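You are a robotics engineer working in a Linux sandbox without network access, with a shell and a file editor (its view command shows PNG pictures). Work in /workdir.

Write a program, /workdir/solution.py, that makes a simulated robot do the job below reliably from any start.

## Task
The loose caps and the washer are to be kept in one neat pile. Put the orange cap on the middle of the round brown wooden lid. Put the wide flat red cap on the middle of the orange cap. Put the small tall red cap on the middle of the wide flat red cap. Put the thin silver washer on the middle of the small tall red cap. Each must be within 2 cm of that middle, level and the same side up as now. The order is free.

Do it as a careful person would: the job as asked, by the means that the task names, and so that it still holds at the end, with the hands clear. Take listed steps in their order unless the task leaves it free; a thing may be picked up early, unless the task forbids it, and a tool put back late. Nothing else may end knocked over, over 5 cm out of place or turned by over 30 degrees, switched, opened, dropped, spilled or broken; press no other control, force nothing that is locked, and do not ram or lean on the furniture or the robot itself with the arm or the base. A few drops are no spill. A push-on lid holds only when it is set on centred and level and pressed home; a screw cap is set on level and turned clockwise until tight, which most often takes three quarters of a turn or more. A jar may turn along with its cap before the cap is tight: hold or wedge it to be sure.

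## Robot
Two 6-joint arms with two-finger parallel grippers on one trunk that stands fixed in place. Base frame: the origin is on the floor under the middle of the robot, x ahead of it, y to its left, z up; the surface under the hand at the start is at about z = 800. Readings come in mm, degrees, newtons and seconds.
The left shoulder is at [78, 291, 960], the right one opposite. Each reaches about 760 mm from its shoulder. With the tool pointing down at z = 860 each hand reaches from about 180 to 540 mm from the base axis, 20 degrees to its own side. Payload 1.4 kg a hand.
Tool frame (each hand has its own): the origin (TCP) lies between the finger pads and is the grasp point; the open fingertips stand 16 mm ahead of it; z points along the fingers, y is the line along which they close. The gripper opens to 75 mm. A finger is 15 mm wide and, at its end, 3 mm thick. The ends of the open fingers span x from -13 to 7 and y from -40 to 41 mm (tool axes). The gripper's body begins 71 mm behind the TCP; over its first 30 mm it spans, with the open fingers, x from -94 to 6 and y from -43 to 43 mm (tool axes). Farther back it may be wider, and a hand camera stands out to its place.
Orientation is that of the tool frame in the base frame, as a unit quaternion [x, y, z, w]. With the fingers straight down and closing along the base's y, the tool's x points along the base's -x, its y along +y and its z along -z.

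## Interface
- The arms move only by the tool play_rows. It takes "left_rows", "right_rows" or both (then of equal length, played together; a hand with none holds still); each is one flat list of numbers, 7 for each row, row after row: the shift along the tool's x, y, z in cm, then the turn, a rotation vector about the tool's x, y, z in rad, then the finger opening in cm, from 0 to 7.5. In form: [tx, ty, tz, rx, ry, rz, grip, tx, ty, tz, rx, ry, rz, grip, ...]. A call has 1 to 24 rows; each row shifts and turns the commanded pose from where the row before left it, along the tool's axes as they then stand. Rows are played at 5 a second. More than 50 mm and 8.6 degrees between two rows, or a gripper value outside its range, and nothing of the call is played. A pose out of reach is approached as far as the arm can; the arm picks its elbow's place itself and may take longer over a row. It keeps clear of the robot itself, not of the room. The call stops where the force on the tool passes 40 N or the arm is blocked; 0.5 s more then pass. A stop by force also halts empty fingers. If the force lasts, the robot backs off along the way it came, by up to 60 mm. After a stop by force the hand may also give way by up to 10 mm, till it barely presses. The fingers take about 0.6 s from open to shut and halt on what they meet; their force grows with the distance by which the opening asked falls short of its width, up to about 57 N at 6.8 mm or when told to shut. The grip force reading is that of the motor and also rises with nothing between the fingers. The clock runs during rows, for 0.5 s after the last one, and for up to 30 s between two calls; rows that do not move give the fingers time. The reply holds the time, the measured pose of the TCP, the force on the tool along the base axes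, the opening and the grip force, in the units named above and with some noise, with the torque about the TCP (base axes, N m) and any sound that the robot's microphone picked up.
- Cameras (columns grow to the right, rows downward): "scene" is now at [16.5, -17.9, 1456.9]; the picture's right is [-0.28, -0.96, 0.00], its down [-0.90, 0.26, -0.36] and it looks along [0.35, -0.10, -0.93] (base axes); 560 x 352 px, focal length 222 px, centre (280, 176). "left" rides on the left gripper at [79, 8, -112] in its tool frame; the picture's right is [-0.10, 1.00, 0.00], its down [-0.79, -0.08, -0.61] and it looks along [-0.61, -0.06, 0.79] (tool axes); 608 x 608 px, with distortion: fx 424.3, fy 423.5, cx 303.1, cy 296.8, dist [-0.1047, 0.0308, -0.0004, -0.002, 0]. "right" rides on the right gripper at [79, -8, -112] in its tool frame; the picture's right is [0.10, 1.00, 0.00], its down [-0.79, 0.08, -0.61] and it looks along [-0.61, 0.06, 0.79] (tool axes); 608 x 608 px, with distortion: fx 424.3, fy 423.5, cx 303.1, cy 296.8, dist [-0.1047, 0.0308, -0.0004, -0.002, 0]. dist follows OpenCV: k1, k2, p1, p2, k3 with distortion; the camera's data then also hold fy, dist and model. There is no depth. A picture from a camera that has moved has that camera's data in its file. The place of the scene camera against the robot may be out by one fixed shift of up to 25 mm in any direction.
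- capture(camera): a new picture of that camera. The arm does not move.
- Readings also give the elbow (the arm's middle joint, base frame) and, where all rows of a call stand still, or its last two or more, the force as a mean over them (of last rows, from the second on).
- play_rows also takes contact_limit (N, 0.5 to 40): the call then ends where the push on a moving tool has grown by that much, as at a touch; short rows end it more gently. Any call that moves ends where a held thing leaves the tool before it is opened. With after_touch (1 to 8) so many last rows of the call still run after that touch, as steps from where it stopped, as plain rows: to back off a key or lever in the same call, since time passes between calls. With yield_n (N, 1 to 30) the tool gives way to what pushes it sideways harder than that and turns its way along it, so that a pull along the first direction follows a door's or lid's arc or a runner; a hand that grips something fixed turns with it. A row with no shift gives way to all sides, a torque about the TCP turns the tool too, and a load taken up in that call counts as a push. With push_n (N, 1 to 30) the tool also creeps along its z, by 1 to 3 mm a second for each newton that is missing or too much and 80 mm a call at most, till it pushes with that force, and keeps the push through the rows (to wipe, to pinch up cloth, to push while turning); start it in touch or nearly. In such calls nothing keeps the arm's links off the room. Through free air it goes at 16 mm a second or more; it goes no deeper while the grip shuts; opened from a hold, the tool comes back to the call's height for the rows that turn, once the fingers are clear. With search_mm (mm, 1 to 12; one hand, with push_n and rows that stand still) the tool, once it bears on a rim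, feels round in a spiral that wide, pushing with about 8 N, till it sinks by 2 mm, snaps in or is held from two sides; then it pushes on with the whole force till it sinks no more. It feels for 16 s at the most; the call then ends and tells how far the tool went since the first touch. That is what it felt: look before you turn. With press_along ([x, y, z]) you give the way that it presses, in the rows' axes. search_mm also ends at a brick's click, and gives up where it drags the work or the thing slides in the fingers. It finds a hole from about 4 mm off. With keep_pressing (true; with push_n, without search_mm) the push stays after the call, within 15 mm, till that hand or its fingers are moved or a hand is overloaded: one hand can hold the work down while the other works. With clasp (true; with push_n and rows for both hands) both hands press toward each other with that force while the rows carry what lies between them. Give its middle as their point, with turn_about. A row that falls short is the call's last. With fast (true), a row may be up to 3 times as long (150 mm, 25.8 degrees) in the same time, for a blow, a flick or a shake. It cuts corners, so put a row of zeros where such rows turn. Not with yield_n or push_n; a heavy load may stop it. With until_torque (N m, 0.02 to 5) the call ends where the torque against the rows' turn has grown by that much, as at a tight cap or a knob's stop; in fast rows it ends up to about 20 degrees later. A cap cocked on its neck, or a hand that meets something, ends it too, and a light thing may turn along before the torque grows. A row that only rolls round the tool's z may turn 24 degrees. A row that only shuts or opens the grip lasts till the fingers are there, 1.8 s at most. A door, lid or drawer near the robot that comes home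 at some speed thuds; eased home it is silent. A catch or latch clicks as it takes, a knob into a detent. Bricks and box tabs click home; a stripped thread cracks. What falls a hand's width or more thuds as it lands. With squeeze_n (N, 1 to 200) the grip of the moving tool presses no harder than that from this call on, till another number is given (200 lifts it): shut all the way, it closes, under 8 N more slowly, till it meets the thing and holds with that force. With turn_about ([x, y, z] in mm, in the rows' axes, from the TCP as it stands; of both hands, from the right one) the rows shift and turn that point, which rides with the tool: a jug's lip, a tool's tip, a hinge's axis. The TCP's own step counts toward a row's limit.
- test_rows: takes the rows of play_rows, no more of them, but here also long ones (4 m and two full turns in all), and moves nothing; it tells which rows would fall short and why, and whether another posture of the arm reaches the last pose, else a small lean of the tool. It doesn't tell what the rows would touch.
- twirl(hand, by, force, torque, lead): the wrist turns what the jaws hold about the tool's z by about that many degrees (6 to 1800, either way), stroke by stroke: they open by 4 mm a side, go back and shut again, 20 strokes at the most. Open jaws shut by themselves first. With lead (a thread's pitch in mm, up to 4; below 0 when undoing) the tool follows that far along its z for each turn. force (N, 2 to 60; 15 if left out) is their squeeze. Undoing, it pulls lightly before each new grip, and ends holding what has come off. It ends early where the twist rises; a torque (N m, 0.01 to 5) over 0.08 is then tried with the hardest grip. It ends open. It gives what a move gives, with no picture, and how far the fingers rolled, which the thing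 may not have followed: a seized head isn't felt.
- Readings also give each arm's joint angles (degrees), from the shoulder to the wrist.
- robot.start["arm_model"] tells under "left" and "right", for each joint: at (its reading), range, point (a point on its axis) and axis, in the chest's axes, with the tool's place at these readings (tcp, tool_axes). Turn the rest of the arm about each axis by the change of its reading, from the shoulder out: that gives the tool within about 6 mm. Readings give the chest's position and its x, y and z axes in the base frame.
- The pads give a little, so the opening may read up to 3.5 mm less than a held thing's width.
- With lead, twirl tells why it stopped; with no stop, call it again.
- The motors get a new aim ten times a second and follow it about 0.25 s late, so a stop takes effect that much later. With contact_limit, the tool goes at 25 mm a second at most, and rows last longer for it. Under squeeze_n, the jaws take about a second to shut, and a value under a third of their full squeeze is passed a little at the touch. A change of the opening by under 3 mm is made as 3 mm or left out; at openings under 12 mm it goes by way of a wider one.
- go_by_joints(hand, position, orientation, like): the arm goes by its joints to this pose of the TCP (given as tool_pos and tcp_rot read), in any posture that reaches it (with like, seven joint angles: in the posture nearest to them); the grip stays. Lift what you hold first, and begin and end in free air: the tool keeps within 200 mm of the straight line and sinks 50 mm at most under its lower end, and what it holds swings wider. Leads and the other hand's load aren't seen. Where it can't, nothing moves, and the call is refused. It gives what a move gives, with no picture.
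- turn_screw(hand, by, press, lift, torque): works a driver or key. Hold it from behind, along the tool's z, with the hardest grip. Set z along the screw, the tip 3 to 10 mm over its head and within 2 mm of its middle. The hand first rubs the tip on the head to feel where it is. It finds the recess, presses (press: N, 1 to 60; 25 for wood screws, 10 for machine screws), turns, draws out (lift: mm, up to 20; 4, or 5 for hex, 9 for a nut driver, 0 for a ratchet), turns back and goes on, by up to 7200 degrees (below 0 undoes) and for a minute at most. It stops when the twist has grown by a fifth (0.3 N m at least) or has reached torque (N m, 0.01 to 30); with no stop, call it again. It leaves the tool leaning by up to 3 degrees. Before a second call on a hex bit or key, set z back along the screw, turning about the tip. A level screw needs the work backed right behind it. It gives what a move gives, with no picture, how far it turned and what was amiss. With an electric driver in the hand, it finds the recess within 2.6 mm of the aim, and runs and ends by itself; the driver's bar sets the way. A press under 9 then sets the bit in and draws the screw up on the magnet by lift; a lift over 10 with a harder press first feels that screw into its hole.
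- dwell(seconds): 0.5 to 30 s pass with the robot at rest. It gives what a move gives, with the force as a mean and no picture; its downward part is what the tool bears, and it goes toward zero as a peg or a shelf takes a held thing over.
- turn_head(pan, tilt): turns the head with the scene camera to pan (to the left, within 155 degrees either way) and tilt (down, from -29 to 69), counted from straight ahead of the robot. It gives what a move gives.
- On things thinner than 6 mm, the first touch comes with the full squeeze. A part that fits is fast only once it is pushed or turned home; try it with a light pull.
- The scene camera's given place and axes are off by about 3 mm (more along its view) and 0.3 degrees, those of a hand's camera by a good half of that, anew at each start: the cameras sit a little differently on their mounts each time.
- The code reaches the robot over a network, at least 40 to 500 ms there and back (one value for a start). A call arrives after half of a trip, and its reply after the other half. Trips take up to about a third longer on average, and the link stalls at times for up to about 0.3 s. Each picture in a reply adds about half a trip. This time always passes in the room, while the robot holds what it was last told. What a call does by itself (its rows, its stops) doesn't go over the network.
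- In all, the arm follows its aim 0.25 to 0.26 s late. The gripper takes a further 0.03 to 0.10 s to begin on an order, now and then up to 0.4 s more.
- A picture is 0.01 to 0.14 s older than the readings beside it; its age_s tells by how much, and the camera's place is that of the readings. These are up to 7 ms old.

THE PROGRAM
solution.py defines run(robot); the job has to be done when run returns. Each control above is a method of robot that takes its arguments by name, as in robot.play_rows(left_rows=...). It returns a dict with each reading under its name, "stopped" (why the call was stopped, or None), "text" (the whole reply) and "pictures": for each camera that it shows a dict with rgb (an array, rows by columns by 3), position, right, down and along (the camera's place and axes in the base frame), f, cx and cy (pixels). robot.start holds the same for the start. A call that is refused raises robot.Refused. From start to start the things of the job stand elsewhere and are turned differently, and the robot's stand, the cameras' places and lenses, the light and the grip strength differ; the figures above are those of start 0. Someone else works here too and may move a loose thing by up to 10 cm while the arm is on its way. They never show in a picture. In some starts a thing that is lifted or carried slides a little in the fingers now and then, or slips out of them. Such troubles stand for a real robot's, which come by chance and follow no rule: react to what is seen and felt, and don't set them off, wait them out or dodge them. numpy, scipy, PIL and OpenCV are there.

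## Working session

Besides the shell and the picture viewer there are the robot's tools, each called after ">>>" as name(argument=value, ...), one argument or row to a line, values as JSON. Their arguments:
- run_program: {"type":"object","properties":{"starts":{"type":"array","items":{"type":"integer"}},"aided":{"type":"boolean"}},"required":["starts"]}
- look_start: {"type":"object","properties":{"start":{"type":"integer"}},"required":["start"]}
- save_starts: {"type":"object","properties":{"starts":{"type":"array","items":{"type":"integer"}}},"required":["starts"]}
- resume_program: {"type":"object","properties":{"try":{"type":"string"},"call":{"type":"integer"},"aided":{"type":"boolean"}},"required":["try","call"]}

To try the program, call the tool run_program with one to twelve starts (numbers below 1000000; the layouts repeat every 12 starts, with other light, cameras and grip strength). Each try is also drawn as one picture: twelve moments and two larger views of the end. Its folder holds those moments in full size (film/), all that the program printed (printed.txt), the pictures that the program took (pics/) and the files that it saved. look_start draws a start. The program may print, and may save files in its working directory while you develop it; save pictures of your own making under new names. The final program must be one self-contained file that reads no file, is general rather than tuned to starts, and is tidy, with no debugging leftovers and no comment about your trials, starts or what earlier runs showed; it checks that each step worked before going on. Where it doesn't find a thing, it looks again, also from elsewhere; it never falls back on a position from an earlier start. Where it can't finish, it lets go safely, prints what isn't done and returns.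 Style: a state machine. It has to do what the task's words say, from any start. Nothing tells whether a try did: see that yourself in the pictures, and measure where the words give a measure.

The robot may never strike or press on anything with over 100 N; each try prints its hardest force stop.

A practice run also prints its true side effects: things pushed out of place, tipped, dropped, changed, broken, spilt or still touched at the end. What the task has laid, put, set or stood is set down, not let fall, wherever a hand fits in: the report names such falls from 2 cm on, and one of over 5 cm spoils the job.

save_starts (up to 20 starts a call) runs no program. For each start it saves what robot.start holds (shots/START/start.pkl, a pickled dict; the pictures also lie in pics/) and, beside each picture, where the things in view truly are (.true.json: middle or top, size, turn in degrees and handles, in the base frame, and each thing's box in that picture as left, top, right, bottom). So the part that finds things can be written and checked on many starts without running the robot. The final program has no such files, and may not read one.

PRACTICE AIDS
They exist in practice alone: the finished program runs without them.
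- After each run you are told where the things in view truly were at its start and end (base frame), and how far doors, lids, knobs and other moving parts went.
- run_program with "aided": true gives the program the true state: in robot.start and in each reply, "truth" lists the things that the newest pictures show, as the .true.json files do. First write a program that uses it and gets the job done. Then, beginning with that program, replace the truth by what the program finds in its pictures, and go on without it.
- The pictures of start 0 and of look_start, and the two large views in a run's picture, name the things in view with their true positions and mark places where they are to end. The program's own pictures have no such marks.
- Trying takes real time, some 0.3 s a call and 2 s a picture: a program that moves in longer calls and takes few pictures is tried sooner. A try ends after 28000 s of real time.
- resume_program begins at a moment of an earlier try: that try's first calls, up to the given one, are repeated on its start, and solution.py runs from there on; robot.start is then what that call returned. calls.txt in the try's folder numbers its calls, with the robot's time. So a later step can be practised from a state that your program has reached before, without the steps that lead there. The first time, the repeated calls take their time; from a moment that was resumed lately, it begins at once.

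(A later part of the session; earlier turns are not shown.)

```bash
cd /workdir; cat > dev/a_head.py <<'E'
"""Pile three caps and a washer on the wooden lid, from the bottom up.

The head camera says roughly where things are. The camera on the working hand
then measures each thing against the fingers, because the arm's own readings
are some millimetres and degrees off. A state machine picks, carries, sets down
and inspects one thing after the other, and looks again after any mishap.

Units are millimetres and the base frame, unless a name says otherwise.
A thing's place is its "foot": the middle of its underside.
"""
from dataclasses import dataclass

import cv2
import numpy as np
from scipy.ndimage import map_coordinates
from scipy.optimize import least_squares
from scipy.spatial.transform import Rotation

UP = np.array([0.0, 0.0, 1.0])
BENCH_Z = 800.0
WORK_MIDDLE = np.array([430.0, 0.0, BENCH_Z])
WORK_REACH = (260.0, 460.0)
SIDES = {"left": 1, "right": -1}
FULL_OPENING = 75.0


# ------------------------------------------------------------------ the things

@dataclass(frozen=True)
class Thing:
    """An upright round thing, and how it is to be handled."""
    name: str
    colour: str
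    radius: float
    height: float
    bevel: float = 0.0        # rounding of the upper edge
    underside: float = 0.0    # height from which its outline shows
    hole: float = 0.0         # radius of the hole in its middle
    roughness: float = 0.15   # how far the outline strays from a circle
    tip_height: float = 0.0   # fingertips over the foot when it is gripped
    margin: float = 8.0       # room between each open finger and the thing

    @property
    def opening(self):
        return min(FULL_OPENING, 2 * (self.radius + self.margin))

    @property
    def profile(self):
        """Rows of (radius, height) along the wall, from below."""
        wall = np.linspace(self.underside, self.height - self.bevel, 7)[:-1]
        arc = np.linspace(0, np.pi / 2, 5)
        return np.r_[np.c_[np.full_like(wall, self.radius), wall],
                     np.c_[self.radius + self.bevel * (np.cos(arc) - 1),
                           self.height + self.bevel * (np.sin(arc) - 1)]]


LID = Thing("wooden lid", "wood", 64.5, 38.0, bevel=4.0, underside=20.0, roughness=2.0)
ORANGE = Thing("orange cap", "orange", 32.8, 46.0, bevel=5.5, tip_height=14.0)
FLAT = Thing("wide flat red cap", "red", 26.0, 12.3, bevel=1.0, tip_height=2.0, margin=9.0)
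TALL = Thing("small tall red cap", "red", 20.0, 22.0, bevel=2.0, tip_height=7.0, margin=9.0)
WASHER = Thing("washer", "silver", 12.0, 2.5, underside=2.5, hole=6.3)
PILE = (LID, ORANGE, FLAT, TALL, WASHER)


def unit(vectors):
    return vectors / np.linalg.norm(vectors, axis=-1, keepdims=True)


def turn(rotation_vector):
    return Rotation.from_rotvec(rotation_vector).as_matrix()


def turn_between(start, end):
    """The rotation vector, in base axes, that takes one attitude to another."""
    return Rotation.from_matrix(end @ np.swapaxes(start, -1, -2)).as_rotvec()


def apart(a, b):
    """Horizontal distance between two points."""
    return float(np.hypot(a[0] - b[0], a[1] - b[1]))


E
cat > dev/b_vision.py <<'E'
# -------------------------------------------------------------------- pictures

def sample(image, pixels):
    return map_coordinates(image, [pixels[..., 1], pixels[..., 0]], order=1, mode="nearest")


def grow(mask, pixels):
    return cv2.dilate(mask.astype(np.uint8), np.ones((2 * pixels + 1,) * 2, np.uint8)) > 0


def bench_grid(middle, reach, step):
    half_x, half_y = np.broadcast_to(reach, 2)
    x, y = np.meshgrid(np.arange(-half_x, half_x + step / 2, step),
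                       np.arange(-half_y, half_y + step / 2, step))
    return middle + np.stack([x, y, np.zeros_like(x)], axis=-1)


class View:
    """A picture with its camera's pose, and its colours against the grey bench."""

    def __init__(self, picture):
        self.focal = np.array([picture["f"], picture.get("fy", picture["f"])], float)
        self.centre = np.array([picture["cx"], picture["cy"]], float)
        self.dist = np.array(picture.get("dist", np.zeros(5)), float)
        self.pos = np.array(picture["position"], float)
        axes = np.array([picture[axis] for axis in ("right", "down", "along")], float)
        self.rot = Rotation.from_matrix(axes.T).as_matrix()
        self.rgb = cv2.GaussianBlur(picture["rgb"].astype(np.float32), (0, 0), 0.6) + 1
        self.hidden = np.zeros(self.rgb.shape[:2], bool)

    def balance(self):
        """Scales the colours so that the bench is (1, 1, 1), and sorts them."""
        pixels = self.project(bench_grid(WORK_MIDDLE, WORK_REACH, 4.0))
        u, v = pixels[self.sees(pixels)].round().astype(int).T
        bench = self.rgb[v, u] if len(u) > 200 else self.rgb[~self.hidden]
        bench = bench[np.ptp(np.log(bench), axis=1) <= np.quantile(np.ptp(np.log(bench), axis=1), 0.7)]
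        self.rgb /= np.median(bench / bench[:, 1:2], axis=0) * np.median(bench[:, 1])
        hue, self.saturation, value = cv2.split(cv2.cvtColor(self.rgb, cv2.COLOR_RGB2HSV))
        hue = (hue + 180) % 360 - 180
        vivid = (self.saturation > 0.52) | ((self.saturation > 0.36) & (value > 1.65))
        masks = {"red": (hue > -14) & (hue < 14) & (self.saturation > 0.38),
                 "orange": (hue >= 14) & (hue < 55) & vivid,
                 "wood": (hue >= 12) & (hue < 36) & (self.saturation > 0.21) & ~vivid}
        self.signals = {colour: cv2.GaussianBlur(mask.astype(np.float32), (0, 0), 0.7)
                        for colour, mask in masks.items()}
        self.signals["silver"] = 4 * np.log(self.rgb.min(axis=2) + 0.05)
        return self

    def project(self, points):
        local = (points - self.pos) @ self.rot
        x, y = np.moveaxis(local[..., :2] / np.maximum(local[..., 2:], 1.0), -1, 0).clip(-3, 3)
        k1, k2, p1, p2, k3 = self.dist
        r2 = np.minimum(x * x + y * y, 2.5)
        radial = 1 + r2 * (k1 + r2 * (k2 + r2 * k3))
        bent = np.stack([x * radial + 2 * p1 * x * y + p2 * (r2 + 2 * x * x),
                         y * radial + 2 * p2 * x * y + p1 * (r2 + 2 * y * y)], axis=-1)
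        return bent * self.focal + self.centre

    def rays(self, pixels):
        plain = ((pixels - self.centre) / self.focal).reshape(-1, 1, 2)
        plain = cv2.undistortPoints(plain, np.eye(3), self.dist).reshape(-1, 2)
        return unit(np.c_[plain, np.ones(len(plain))] @ self.rot.T)

    def sees(self, pixels, covered=None):
        rows, columns = self.hidden.shape
        u, v = np.moveaxis(pixels.round().astype(int), -1, 0)
        inside = (u > 0) & (v > 0) & (u < columns - 1) & (v < rows - 1)
        hidden = self.hidden if covered is None else self.hidden | covered
        return inside & ~hidden[v * inside, u * inside]

    def pixels_per_mm(self, point):
        return self.focal[0] / np.linalg.norm(point - self.pos)

    def shadow(self, bodies, pad=4):
        """The pixels covered by convex bodies, each given by its corner points."""
        mask = np.zeros(self.hidden.shape, np.uint8)
        for points in bodies:
            cv2.fillConvexPoly(mask, cv2.convexHull(self.project(points).round().astype(np.int32)), 1)
        return grow(mask, pad)


class HandView(View):
    """A picture from a hand's camera, which knows where that hand's fingers are."""

    # Finger points are (x, outward from the pad, z) in the tool frame.
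    FINGER = np.array([(x, out, z) for x, z, thick in
                       ((-6, 16, 3), (6, 16, 3), (13, -58, 27), (-52, -48, 20))
                       for out in (0, thick)], float)
    FINGER_OUTLINE = np.array([(-27, 0, -15), (-18, 0, 0), (-7, 0, 12), (5.5, 0, 15.7),
                               (7, 2.5, 14), (7, 5, 0), (7, 7, -10)], float)
    BODY = np.array([(x, y, z) for x in (-94, 8) for y in (-75, 75) for z in (-54, -75)], float)

    def __init__(self, picture, tool_pos, tool_rot, tilt, mount_shift, opening):
        super().__init__(picture)
        self.tool_pos, self.tool_rot, self.opening = tool_pos, tool_rot, opening
        self.pos = self.pos + tool_rot @ mount_shift
        self.retilt(tilt)
        self.hidden = self.shadow([self.on_finger(self.FINGER, side) for side in (-1, 1)]
                                  + [self.tool_pos + self.BODY @ self.tool_rot.T])

    def retilt(self, tilt):
        self.pos = self.tool_pos + tilt @ (self.pos - self.tool_pos)
        self.rot, self.tool_rot = tilt @ self.rot, tilt @ self.tool_rot

    def on_finger(self, points, side):
        points = (points + (0, self.opening / 2, 0)) * (1, side, 1)
        return self.tool_pos + points @ self.tool_rot.T

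    def mount_error(self):
        """The shift of the camera (tool axes) that puts the fingers where they show."""
        dark = np.log(self.rgb.mean(axis=2))
        shifts = bench_grid(np.zeros(3), 11, 0.5)[..., :2].reshape(-1, 2)
        score = np.zeros(len(shifts))
        for side in (-1, 1):
            corners = self.project(self.on_finger(self.FINGER_OUTLINE, side))
            for a, b in zip(corners, corners[1:]):
                outward = side * unit(b - a)[::-1] * (1, -1)
                line = np.linspace(a, b, 6) + shifts[:, None]
                step = sample(dark, line + 1.5 * outward) - sample(dark, line - 1.5 * outward)
                score += np.abs(np.clip(step, -0.1, 0.25).mean(axis=1))
        shift = shifts[score.argmax()] / self.pixels_per_mm(self.tool_pos + 10 * self.tool_rot[:, 2])
        return -self.tool_rot.T @ self.rot[:, :2] @ shift


# -------------------------------------------------------------- finding things

def surface(thing, foot, axes=np.eye(3), profile=None):
    """Points on the wall of a thing."""
    profile = thing.profile if profile is None else profile
    angle = np.linspace(0, 2 * np.pi, 72, endpoint=False)
    rings = [np.c_[r * np.cos(angle), r * np.sin(angle), np.full_like(angle, z)] for r, z in profile]
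    return foot + np.concatenate(rings) @ axes.T


def outline(view, points, count=72):
    """Evenly spaced pixels around a convex body, with their outward normals."""
    hull = cv2.convexHull(view.project(points).astype(np.float32))[:, 0].astype(float)
    hull = np.r_[hull, hull[:1]]
    length = np.r_[0, np.cumsum(np.linalg.norm(np.diff(hull, axis=0), axis=1))]
    along = np.linspace(0, length[-1], count, endpoint=False)
    pixels = np.c_[np.interp(along, length, hull[:, 0]), np.interp(along, length, hull[:, 1])]
    tangents = np.roll(pixels, -1, axis=0) - np.roll(pixels, 1, axis=0) + 1e-9
    normals = unit(tangents)[:, ::-1] * (1, -1)
    return pixels, normals * np.sign(np.sum(normals * (pixels - pixels.mean(axis=0))))


def trace_edge(view, signal, pixels, normals, span, covered):
    """Moves outline pixels along their normals to where the signal falls.

    Returns the edge pixels found and the number of pixels that were in sight.
    """
    steps = np.arange(-span, span + 0.1, 0.5)
    lines = pixels[:, None] + steps[:, None] * normals[:, None]
    gap = 1.5 * normals[:, None]
    fall = sample(signal, lines - gap) - sample(signal, lines + gap)
    best = np.argmax(fall * (1 - 0.4 * (steps / span) ** 2), axis=1)
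    rows = np.arange(len(pixels))
    edges = lines[rows, best]
    in_sight = view.sees(pixels + 2 * normals, covered) & view.sees(pixels - 2 * normals, covered)
    found = in_sight & (fall[rows, best] > 0.35) & view.sees(edges, covered)
    edges, normals = edges[found], normals[found]

    across = edges[:, None] + np.linspace(-3, 3, 13)[:, None] * normals[:, None]
    colours = np.stack([sample(view.rgb[..., c], across) for c in range(3)], axis=-1)
    colours -= colours[:, -1:]
    share = np.sum(colours * colours[:, :1], axis=2) / (np.sum(colours[:, :1] ** 2, axis=2) + 1e-6)
    share = share.clip(0, 1)
    offset = (share[:, 1:] + share[:, :-1]).sum(axis=1) / 4 - 3
    return edges + offset[:, None] * normals, in_sight.sum()


def passing_distance(origin, rays, foot, axes, profile):
    """How far each ray passes outside the wall of a thing."""
    origin, rays = (origin - foot) @ axes, rays @ axes
    length = (profile[:, 1] - origin[2]) / np.minimum(rays[:, 2:], -0.02)
    spots = origin[:2] + length[..., None] * rays[:, None, :2]
    radius = np.linalg.norm(spots, axis=2) + 1e-9
    radial = np.einsum("nkj,nj->nk", spots, rays[:, :2]) / radius
    return np.min((radius - profile[:, 0]) * np.sqrt(np.maximum(1 - radial ** 2, 0.02)), axis=1)


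@dataclass
class Sighting:
    foot: np.ndarray
    seen: float      # share of the whole outline that lies on an edge
    agreed: float    # share of the outline in sight that lies on an edge

    @property
    def good(self):
        return self.seen > 0.3 and self.agreed > 0.7


def fit(view, thing, guess, leeway, covered=None, axes=np.eye(3), span=5.0):
    """Fits a thing's outline to the picture, starting from a guess of its foot.

    leeway is how far the guess may be off along each of the axes; span is how
    far from the guessed outline the first edges are looked for.
    """
    rims = [(thing.profile, 1)]
    if thing.hole:
        rims.append((np.array([[thing.hole, thing.height]]), -1))
    scale = view.pixels_per_mm(guess)
    noise = thing.roughness + 0.4 / scale
    foot, count = np.array(guess, float), 72 * len(rims)
    for width in (span, span / 2, span / 4, 0):
        traced, in_sight = [], 0
        for profile, outward in rims:
            pixels, normals = outline(view, surface(thing, foot, axes, profile))
            edges, visible = trace_edge(view, view.signals[thing.colour], pixels, outward * normals,
                                        (width + 3 * noise) * scale, covered)
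            in_sight += visible
            if len(edges):
                traced.append((view.rays(edges), profile))
        if sum(len(rays) for rays, _ in traced) < 12:
            return Sighting(foot, 0.0, 0.0)

        def misses(place):
            return np.concatenate([passing_distance(view.pos, rays, place, axes, profile)
                                   for rays, profile in traced])

        def residuals(place):
            soft = 2 * noise + width / 3
            robust = soft * np.arcsinh(misses(place) / soft) / noise
            return np.r_[robust / 3, (place - guess) @ axes / leeway]

        foot = foot + least_squares(lambda shift: residuals(foot + shift), np.zeros(3), max_nfev=8).x
    on_edge = np.sum(np.abs(misses(foot)) < 2.5 * noise)
    return Sighting(foot, on_edge / count, on_edge / max(in_sight, 1))


def candidates(view, thing, middle, reach, covered=None, count=4):
    """The feet, at the height of middle, where the picture looks most like the thing."""
    signal = view.signals[thing.colour]
    feet = bench_grid(middle, reach, 2.0 if thing.hole else 3.0).reshape(-1, 3)
    tops = view.project(feet + thing.height * UP)
    likely = view.sees(tops)
    if thing is not LID and not thing.hole:
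        near = grow(signal > 0.5, 3) if covered is None else grow(signal > 0.5, 3) | covered
        likely &= sample(near.astype(np.float32), tops) > 0.5
    feet, tops = feet[likely], tops[likely]

    band = (thing.radius - thing.hole) / 2 if thing.hole else 1.5 + 0.12 * thing.radius
    score, weight = np.zeros(len(feet)), np.zeros(len(feet))
    for angle in np.linspace(0, 2 * np.pi, 16, endpoint=False):
        outward = np.array([np.cos(angle), np.sin(angle), 0])
        far_side = (feet - view.pos) @ outward + thing.radius > 0
        rim = feet + np.where(far_side, thing.height, thing.underside)[:, None] * UP
        inner = view.project(rim + (thing.radius - band) * outward)
        outer = view.project(rim + (thing.radius + band) * outward)
        around = sample(signal, outer)
        if thing.hole:
            around = np.maximum(around, sample(signal, tops))
        visible = view.sees(inner, covered) & view.sees(outer, covered)
        score += visible * np.clip(sample(signal, inner) - around, -1, 1)
        weight += visible
    score /= np.maximum(weight, 11)

    best = []
    while len(best) < count and len(feet) and score.max() > 0.3:
        best.append((feet[score.argmax()], score.max()))
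        score[np.linalg.norm(feet - best[-1][0], axis=1) < thing.radius] = 0
    return best


def locate(view, thing, middle, reach, covered=None, height_leeway=8.0):
    """The foot of the thing within reach of middle and at about its height, or None."""
    for guess, _ in candidates(view, thing, middle, reach, covered):
        sighting = fit(view, thing, guess, (50, 50, height_leeway), covered)
        if sighting.good and abs(sighting.foot[2] - middle[2]) < 3 * height_leeway:
            return sighting.foot
    return None


# --------------------------------------------------------- the hand's true tilt

def bench_texture(view, grid):
    """The grain of the bench as seen from above, and where it is in sight."""
    pixels = view.project(grid)
    valid = view.sees(pixels, grow(view.saturation > 0.27, 4)) & (unit(view.pos - grid)[..., 2] > 0.33)
    weight = valid.astype(np.float32)
    grey = np.log(sample(view.rgb.mean(axis=2), pixels) + 0.1) * weight

    def smooth(sigma):
        return cv2.GaussianBlur(grey, (0, 0), sigma) / (cv2.GaussianBlur(weight, (0, 0), sigma) + 1e-6)

    return (smooth(1) - smooth(6)) * weight, valid


def match_bench(first, second, middle, step=0.6, half=20, span=22):
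    """Pairs of places at which two views show the same patch of the bench."""
    grid = bench_grid(middle, 156, step)
    (grain_1, valid_1), (grain_2, valid_2) = bench_texture(first, grid), bench_texture(second, grid)
    border, pairs = half + span, []
    for i in range(border, len(grid) - border, half):
        for j in range(border, len(grid) - border, half):
            patch = np.s_[i - half:i + half + 1, j - half:j + half + 1]
            if valid_1[patch].mean() < 0.9 or valid_2[patch].mean() < 0.97:
                continue
            area = grain_1[i - border:i + border + 1, j - border:j + border + 1]
            alike = cv2.matchTemplate(area, grain_2[patch], cv2.TM_CCOEFF_NORMED)
            _, peak, _, (u, v) = cv2.minMaxLoc(alike)
            if peak > 0.5 and 0 < u < 2 * span and 0 < v < 2 * span:
                before, after = alike[[v, v - 1], [u - 1, u]], alike[[v, v + 1], [u + 1, u]]
                shift = np.array([u, v]) - span + (before - after) / (2 * (before + after) - 4 * peak - 1e-9)
                pairs.append((grid[i, j] + step * np.r_[shift, 0], grid[i, j]))
    return np.array(pairs)


def measure_tilt(first, second, middle):
    """The turn about the base's x and y that the second view lacks, with its covariance.

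    Only with the right tilt do two views of the level bench lie on each other.
    Returns None where they show too little of it.
    """
    pairs = match_bench(first, second, middle)
    if len(pairs) < 25:
        return None

    def on_bench(view, places, tilt, shift=0):
        origin = view.tool_pos + tilt @ (view.pos - view.tool_pos) + shift
        rays = (places - view.pos) @ tilt.T
        return (origin + rays * (middle[2] - origin[2]) / rays[:, 2:])[:, :2]

    def gaps(x):
        tilt = turn([x[0], x[1], 0])
        return on_bench(first, pairs[:, 0], turn(x[2:5]) @ tilt, x[5:]) - on_bench(second, pairs[:, 1], tilt)

    leeway = np.array([0.1, 0.1, 0.02, 0.02, 0.02, 4, 4, 4])
    x, weights = np.zeros(8), np.ones((len(pairs), 1))
    for tolerance in (4, 2, 1, 0.5, 0.3, 0.25):
        result = least_squares(lambda x: np.r_[(gaps(x) * weights).ravel() / 0.3, x / leeway],
                               x, x_scale=leeway, max_nfev=4)
        x = result.x
        errors = np.linalg.norm(gaps(x), axis=1)
        weights = 1 / (1 + (errors[:, None] / tolerance) ** 2)
    if np.sum(errors < 0.5) < max(20, len(pairs) / 2):
        return None
    return x[:2], np.linalg.inv(result.jac.T @ result.jac)[:2, :2]


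E
cat dev/a_head.py dev/b_vision.py > dev/per.py
cat > dev/t5.py <<'E'
import sys,time,pickle,json; sys.path.insert(0,'dev')
from per import *
np.set_printoptions(suppress=True,linewidth=220)
TH={130:LID,66:ORANGE,53:FLAT,40:TALL,24:WASHER}
def hv(pic,r,h,tilt=np.eye(3),extra=0):
    R=Rotation.from_quat(r[h+'_tcp_rot']).as_matrix(); P=np.array(r[h+'_tool_pos'])
    sh=np.array([79,8*SIDES[h],-112])-R.T@(pic['position']-P)+extra
    return HandView(pic,P,R,tilt,sh,r[h+'_grip_width']).balance()
if __name__=='__main__':
  for st in (1,2,7,10):
    L=pickle.load(open(f'runs/003_start{st}/log.pkl','rb'))
    T={int(o['size'][0]):np.r_[o['centre'][:2],800] for o in L[0]['truth'] if o['name'] in('lid','wooden lid','tin cap','washer')}
    v=View(L[0]['pic']).balance(); t0=time.time()
    for k,t in TH.items():
        print('scene',k,[((f-T[k])[:2].round(),round(s,2)) for f,s in candidates(v,t,WORK_MIDDLE,WORK_REACH)])
    print(time.time()-t0)
    for h in ('left','right'):
        M=np.array([hv(d['pic'],d['read'],h).mount_error() for d in L if d['cam']==h]); print(h,'mount',np.median(M,0).round(2),M.std(0).round(2))
    for i in range(1,19,3):
        h=L[i]['cam']; k=int(L[i]['tag'][:-1]); V=[hv(L[i+j]['pic'],L[i+j]['read'],h) for j in range(3)]
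        o=measure_tilt(V[0],V[2],T[k]); s=f'{h} {k} '
        if o is not None:
            for v in V: v.retilt(turn([*o[0],0]))
            s+=str(np.degrees(o[0]).round(1))
        for v in V:
            c=candidates(v,TH[k],T[k],130)
            if not c: s+=' | none'; continue
            f=fit(v,TH[k],c[0][0],(50,50,8)); s+=f' | {len(c)} {c[0][1]:.2f} {(f.foot-T[k]).round(1)} {f.seen:.2f} {f.agreed:.2f}'
        print(s)
E
time python3 dev/t5.py
```

```text
scene 130 [(array([9., 0.]), np.float64(1.0)), (array([324., 561.]), np.float64(0.42))]
scene 66 [(array([12., -3.]), np.float64(0.92))]
scene 53 [(array([12.,  2.]), np.float64(0.89)), (array([  57., -112.]), np.float64(0.58))]
scene 40 [(array([11.,  1.]), np.float64(0.79)), (array([-31., 106.]), np.float64(0.54))]
scene 24 [(array([10., -1.]), np.float64(1.0)), (array([172., 505.]), np.float64(0.56)), (array([144., 507.]), np.float64(0.54)), (array([126., -57.]), np.float64(0.53))]
0.9497165679931641
left mount [ 1.36 -2.8   0.84] [0.12 0.2  0.1 ]
right mount [0.43 2.04 0.21] [0.18 0.39 0.13]
right 66 [-3.4  0.2] | 1 1.00 [ 5.8 -0.2 -0.5] 1.00 1.00 | 1 1.00 [ 3.5 -0.8 -0. ] 1.00 1.00 | 1 1.00 [ 2.3 -0.8  0.4] 1.00 1.00
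right 24 [-2.3  0.7] | 4 1.00 [ 5.3 -0.  -2. ] 1.00 1.00 | 4 1.00 [ 0.7  0.9 -2. ] 1.00 1.00 | 4 1.00 [ 0.3  0.7 -1. ] 1.00 1.00
right 130 [-2.9 -0.1] | 1 1.00 [ 3.4 -2.8 -0.3] 0.96 1.00 | 1 1.00 [-1.8 -1.4 -0.5] 1.00 1.00 | 1 1.00 [-1.9  0.3 -0.6] 0.79 1.00
left 53 [-0.8  0.2] | 2 1.00 [ 4.2 -1.5 -5. ] 1.00 1.00 | 1 1.00 [ 4.9 -0.5 -3.8] 1.00 1.00 | 1 1.00 [ 5.1  1.6 -2.4] 1.00 1.00
left 40 [-0.5  0.4] | 1 1.00 [ 4.5 -2.5 -4.7] 1.00 1.00 | 1 1.00 [ 4.9 -1.3 -2.4] 1.00 1.00 | 1 1.00 [ 4.4 -1.8 -0.6] 1.00 1.00
left 130 [0.  0.6] | 1 1.00 [3.3 4.6 3.5] 0.82 1.00 | 1 1.00 [1.6 2.1 3.4] 0.90 1.00 | 1 1.00 [2.9 1.9 3.5] 0.76 1.00
scene 130 [(array([-4.,  1.]), np.float64(1.0)), (array([335., 421.]), np.float64(0.47))]
scene 66 [(array([ 1., -2.]), np.float64(0.89))]
scene 53 [(array([1., 3.]), np.float64(0.89)), (array([  46., -111.]), np.float64(0.64))]
scene 40 [(array([ 0., -1.]), np.float64(0.79)), (array([-45., 113.]), np.float64(0.55))]
scene 24 [(array([-3., -2.]), np.float64(0.97)), (array([-127.,  364.]), np.float64(0.44)), (array([313., 558.]), np.float64(0.43)), (array([-115.,  340.]), np.float64(0.35))]
1.1254255771636963
left mount [0.07 0.87 0.11] [0.12 0.28 0.1 ]
right mount [0.64 1.13 0.42] [0.28 0.27 0.22]
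right 66 [-0.5  3.4] | 1 1.00 [2.4 7.3 1.7] 1.00 1.00 | 1 1.00 [4.5 8.6 2.5] 1.00 1.00 | 1 1.00 [3.9 8.2 3.2] 1.00 1.00
right 24 [-1.3  2.8] | 2 1.00 [ 2.4  3.3 -4.6] 1.00 1.00 | 1 1.00 [ 2.1  8.3 -3.5] 1.00 1.00 | 1 0.99 [ 1.5  7.2 -2.6] 1.00 1.00
right 130 [-0.7  2.5] | 1 1.00 [-2.4 10.4  4.9] 0.93 1.00 | 2 1.00 [-3.8 14.1  3.9] 0.99 1.00 | 1 1.00 [-3.3 12.3  3.2] 0.86 1.00
left 53 [-1.8  1.3] | 2 1.00 [ 1.8 -5.4 -6.3] 1.00 1.00 | 1 1.00 [ 3.8 -5.4 -4.7] 1.00 1.00 | 1 1.00 [ 3.7 -5.3 -3.6] 1.00 1.00
left 40 [-1.4  1.7] | 1 1.00 [ 2.  -7.8 -3.8] 1.00 1.00 | 1 1.00 [ 3.6 -8.1 -2.4] 1.00 1.00 | 1 1.00 [ 2.7 -8.3 -1.2] 1.00 1.00
left 130 [-0.5  1.9] | 1 1.00 [-0.3 -2.7  2.3] 1.00 1.00 | 1 1.00 [-0.7 -5.4  2.7] 1.00 1.00 | 1 1.00 [-0.5 -6.2  1.3] 0.90 1.00
scene 130 [(array([-8., 14.]), np.float64(1.0)), (array([373., 476.]), np.float64(0.35)), (array([295., 509.]), np.float64(0.34)), (array([388., 293.]), np.float64(0.33))]
scene 66 []
scene 53 [(array([-3., 19.]), np.float64(0.9)), (array([ 39., -98.]), np.float64(0.5))]
scene 40 [(array([-4., 18.]), np.float64(0.79)), (array([-46., 126.]), np.float64(0.58))]
scene 24 [(array([-5., 14.]), np.float64(0.96)), (array([195., 560.]), np.float64(0.78)), (array([181., 564.]), np.float64(0.7)), (array([177., 332.]), np.float64(0.61))]
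0.8096308708190918
left mount [0.64 1.79 0.63] [0.28 0.23 0.22]
right mount [-0.39 -1.14 -0.21] [0.24 0.21 0.18]
right 66 [-1.   4.2] | 1 1.00 [4.5 8.3 3.3] 1.00 1.00 | 1 1.00 [ 2.9 10.6  4. ] 1.00 1.00 | 1 1.00 [ 2.8 10.3  4. ] 1.00 1.00
right 24 [-1.1  4.7] | 4 1.00 [ 2.5  6.7 -5.7] 1.00 1.00 | 4 1.00 [-0.1 11.1 -3.7] 1.00 1.00 | 4 1.00 [-0.8 11.  -3.1] 1.00 1.00
right 130 [-2.9  3.4] | 2 1.00 [-2.  10.5  1. ] 0.93 1.00 | 1 1.00 [-6.5 15.   2. ] 0.96 1.00 | 1 1.00 [-6.6 15.4  1.3] 0.86 1.00
left 53 [-2.7  0.3] | 2 0.97 [ 2.2 -4.7 -6.3] 1.00 1.00 | 2 1.00 [ 4.8 -4.  -4.6] 1.00 1.00 | 1 1.00 [ 5.4 -2.7 -3.5] 1.00 1.00
left 40 [-2.3  0.8] | 1 1.00 [ 2.8 -5.6 -6.5] 1.00 1.00 | 1 1.00 [ 5.4 -5.4 -3.4] 1.00 1.00 | 1 1.00 [ 5.  -3.7 -3.2] 1.00 1.00
left 130  | 1 1.00 [ 7.1  5.9 -0.4] 0.86 1.00 | 1 1.00 [7.1 4.6 2.3] 0.78 1.00 | 1 1.00 [5.9 0.9 1.9] 0.90 1.00
scene 130 [(array([ -3., -15.]), np.float64(1.0)), (array([333., 384.]), np.float64(0.38))]
scene 66 [(array([ -2., -17.]), np.float64(0.84))]
scene 53 [(array([  1., -15.]), np.float64(0.86)), (array([  46., -126.]), np.float64(0.62))]
scene 40 [(array([  0., -16.]), np.float64(0.78)), (array([-45.,  98.]), np.float64(0.51))]
scene 24 [(array([  0., -16.]), np.float64(0.98)), (array([-254.,  208.]), np.float64(0.39)), (array([174., 564.]), np.float64(0.35)), (array([-268.,  378.]), np.float64(0.34))]
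0.9917030334472656
left mount [-0.34 -1.06 -0.32] [0.1  0.19 0.09]
right mount [1.16 1.97 0.84] [0.96 0.93 0.76]
right 66 [-0.3 -1.4] | 1 1.00 [ 5.   2.9 -6.6] 1.00 1.00 | 1 0.98 [ 7.1  0.9 -5.6] 1.00 1.00 | 1 0.95 [ 7.5 -0.5 -4.6] 1.00 1.00
right 24 [-0.8 -1.5] | 4 1.00 [ 4.  -0.3 -5.9] 1.00 1.00 | 4 1.00 [ 4.6  0.8 -6. ] 1.00 1.00 | 4 1.00 [ 4.3  0.2 -5.1] 1.00 1.00
right 130 [-0.5 -1.9] | 1 1.00 [ 2.5 -4.5 -1.8] 0.97 1.00 | 2 1.00 [ 2.7 -4.3 -1.3] 0.93 1.00 | 1 1.00 [ 3.5 -2.9 -2. ] 0.90 1.00
left 53 [ 1.5 -3.6] | 2 1.00 [ 2.2 -2.2 -8.1] 1.00 1.00 | 2 1.00 [ 2.7  1.6 -8. ] 1.00 1.00 | 1 1.00 [ 2.6  3.5 -6.4] 1.00 1.00
left 40 [ 0.8 -3.6] | 1 0.99 [  1.8  -0.1 -10. ] 1.00 1.00 | 2 0.95 [ 3.   3.4 -9.7] 1.00 1.00 | 1 0.87 [ 3.   4.  -7.6] 1.00 1.00
left 130 [-0.3 -4.1] | 1 1.00 [-2.2  8.9 -1.8] 0.74 1.00 | 1 1.00 [-1.7 10.2 -2.8] 0.68 1.00 | 1 1.00 [-0.9  9.6 -4.7] 0.68 0.98
real	0m20.765s
user	0m23.097s
sys	0m0.540s
```

```bash
cd /workdir; cat > dev/t6.py <<'E'
import sys,time,pickle,json; sys.path.insert(0,'dev')
from per import *
np.set_printoptions(suppress=True,linewidth=220)
L=pickle.load(open(f'runs/003_start7/log.pkl','rb'))
v=View(L[0]['pic']).balance(); u=v.project(np.array([495,-135,830.])).astype(int)
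raw=L[0]['pic']['rgb']; hsv=cv2.cvtColor(v.rgb,cv2.COLOR_RGB2HSV)
for dy in range(-14,16,3): print(raw[u[1]+dy,u[0]],v.rgb[u[1]+dy,u[0]].round(2),hsv[u[1]+dy,u[0]].round(2))
vis=np.stack([v.signals[c] for c in ('wood','orange','red')],-1)*255
cv2.imwrite('dev/m1.png',cv2.resize(np.hstack([raw[...,::-1],vis.astype(np.uint8)]),None,fx=1.4,fy=1.4))
E
python3 dev/t6.py
```

```text
[114  80  57] [0.68 0.64 0.57] [36.83  0.17  0.68]
[228 146  90] [1.28 1.1  0.83] [36.76  0.35  1.28]
[253 170  90] [1.49 1.36 0.9 ] [46.29  0.39  1.49]
[255 171  94] [1.5  1.37 0.94] [45.96  0.37  1.5 ]
[255 173  96] [1.5  1.38 0.96] [46.86  0.36  1.5 ]
[249 169  94] [1.47 1.36 0.94] [47.39  0.36  1.47]
[248 174  97] [1.48 1.43 1.02] [53.7   0.31  1.48]
[244 130  47] [1.45 1.09 0.54] [36.25  0.63  1.45]
[254 107  22] [1.49 0.87 0.24] [30.02  0.84  1.49]
[233  91  15] [1.38 0.75 0.22] [27.53  0.84  1.38]
```

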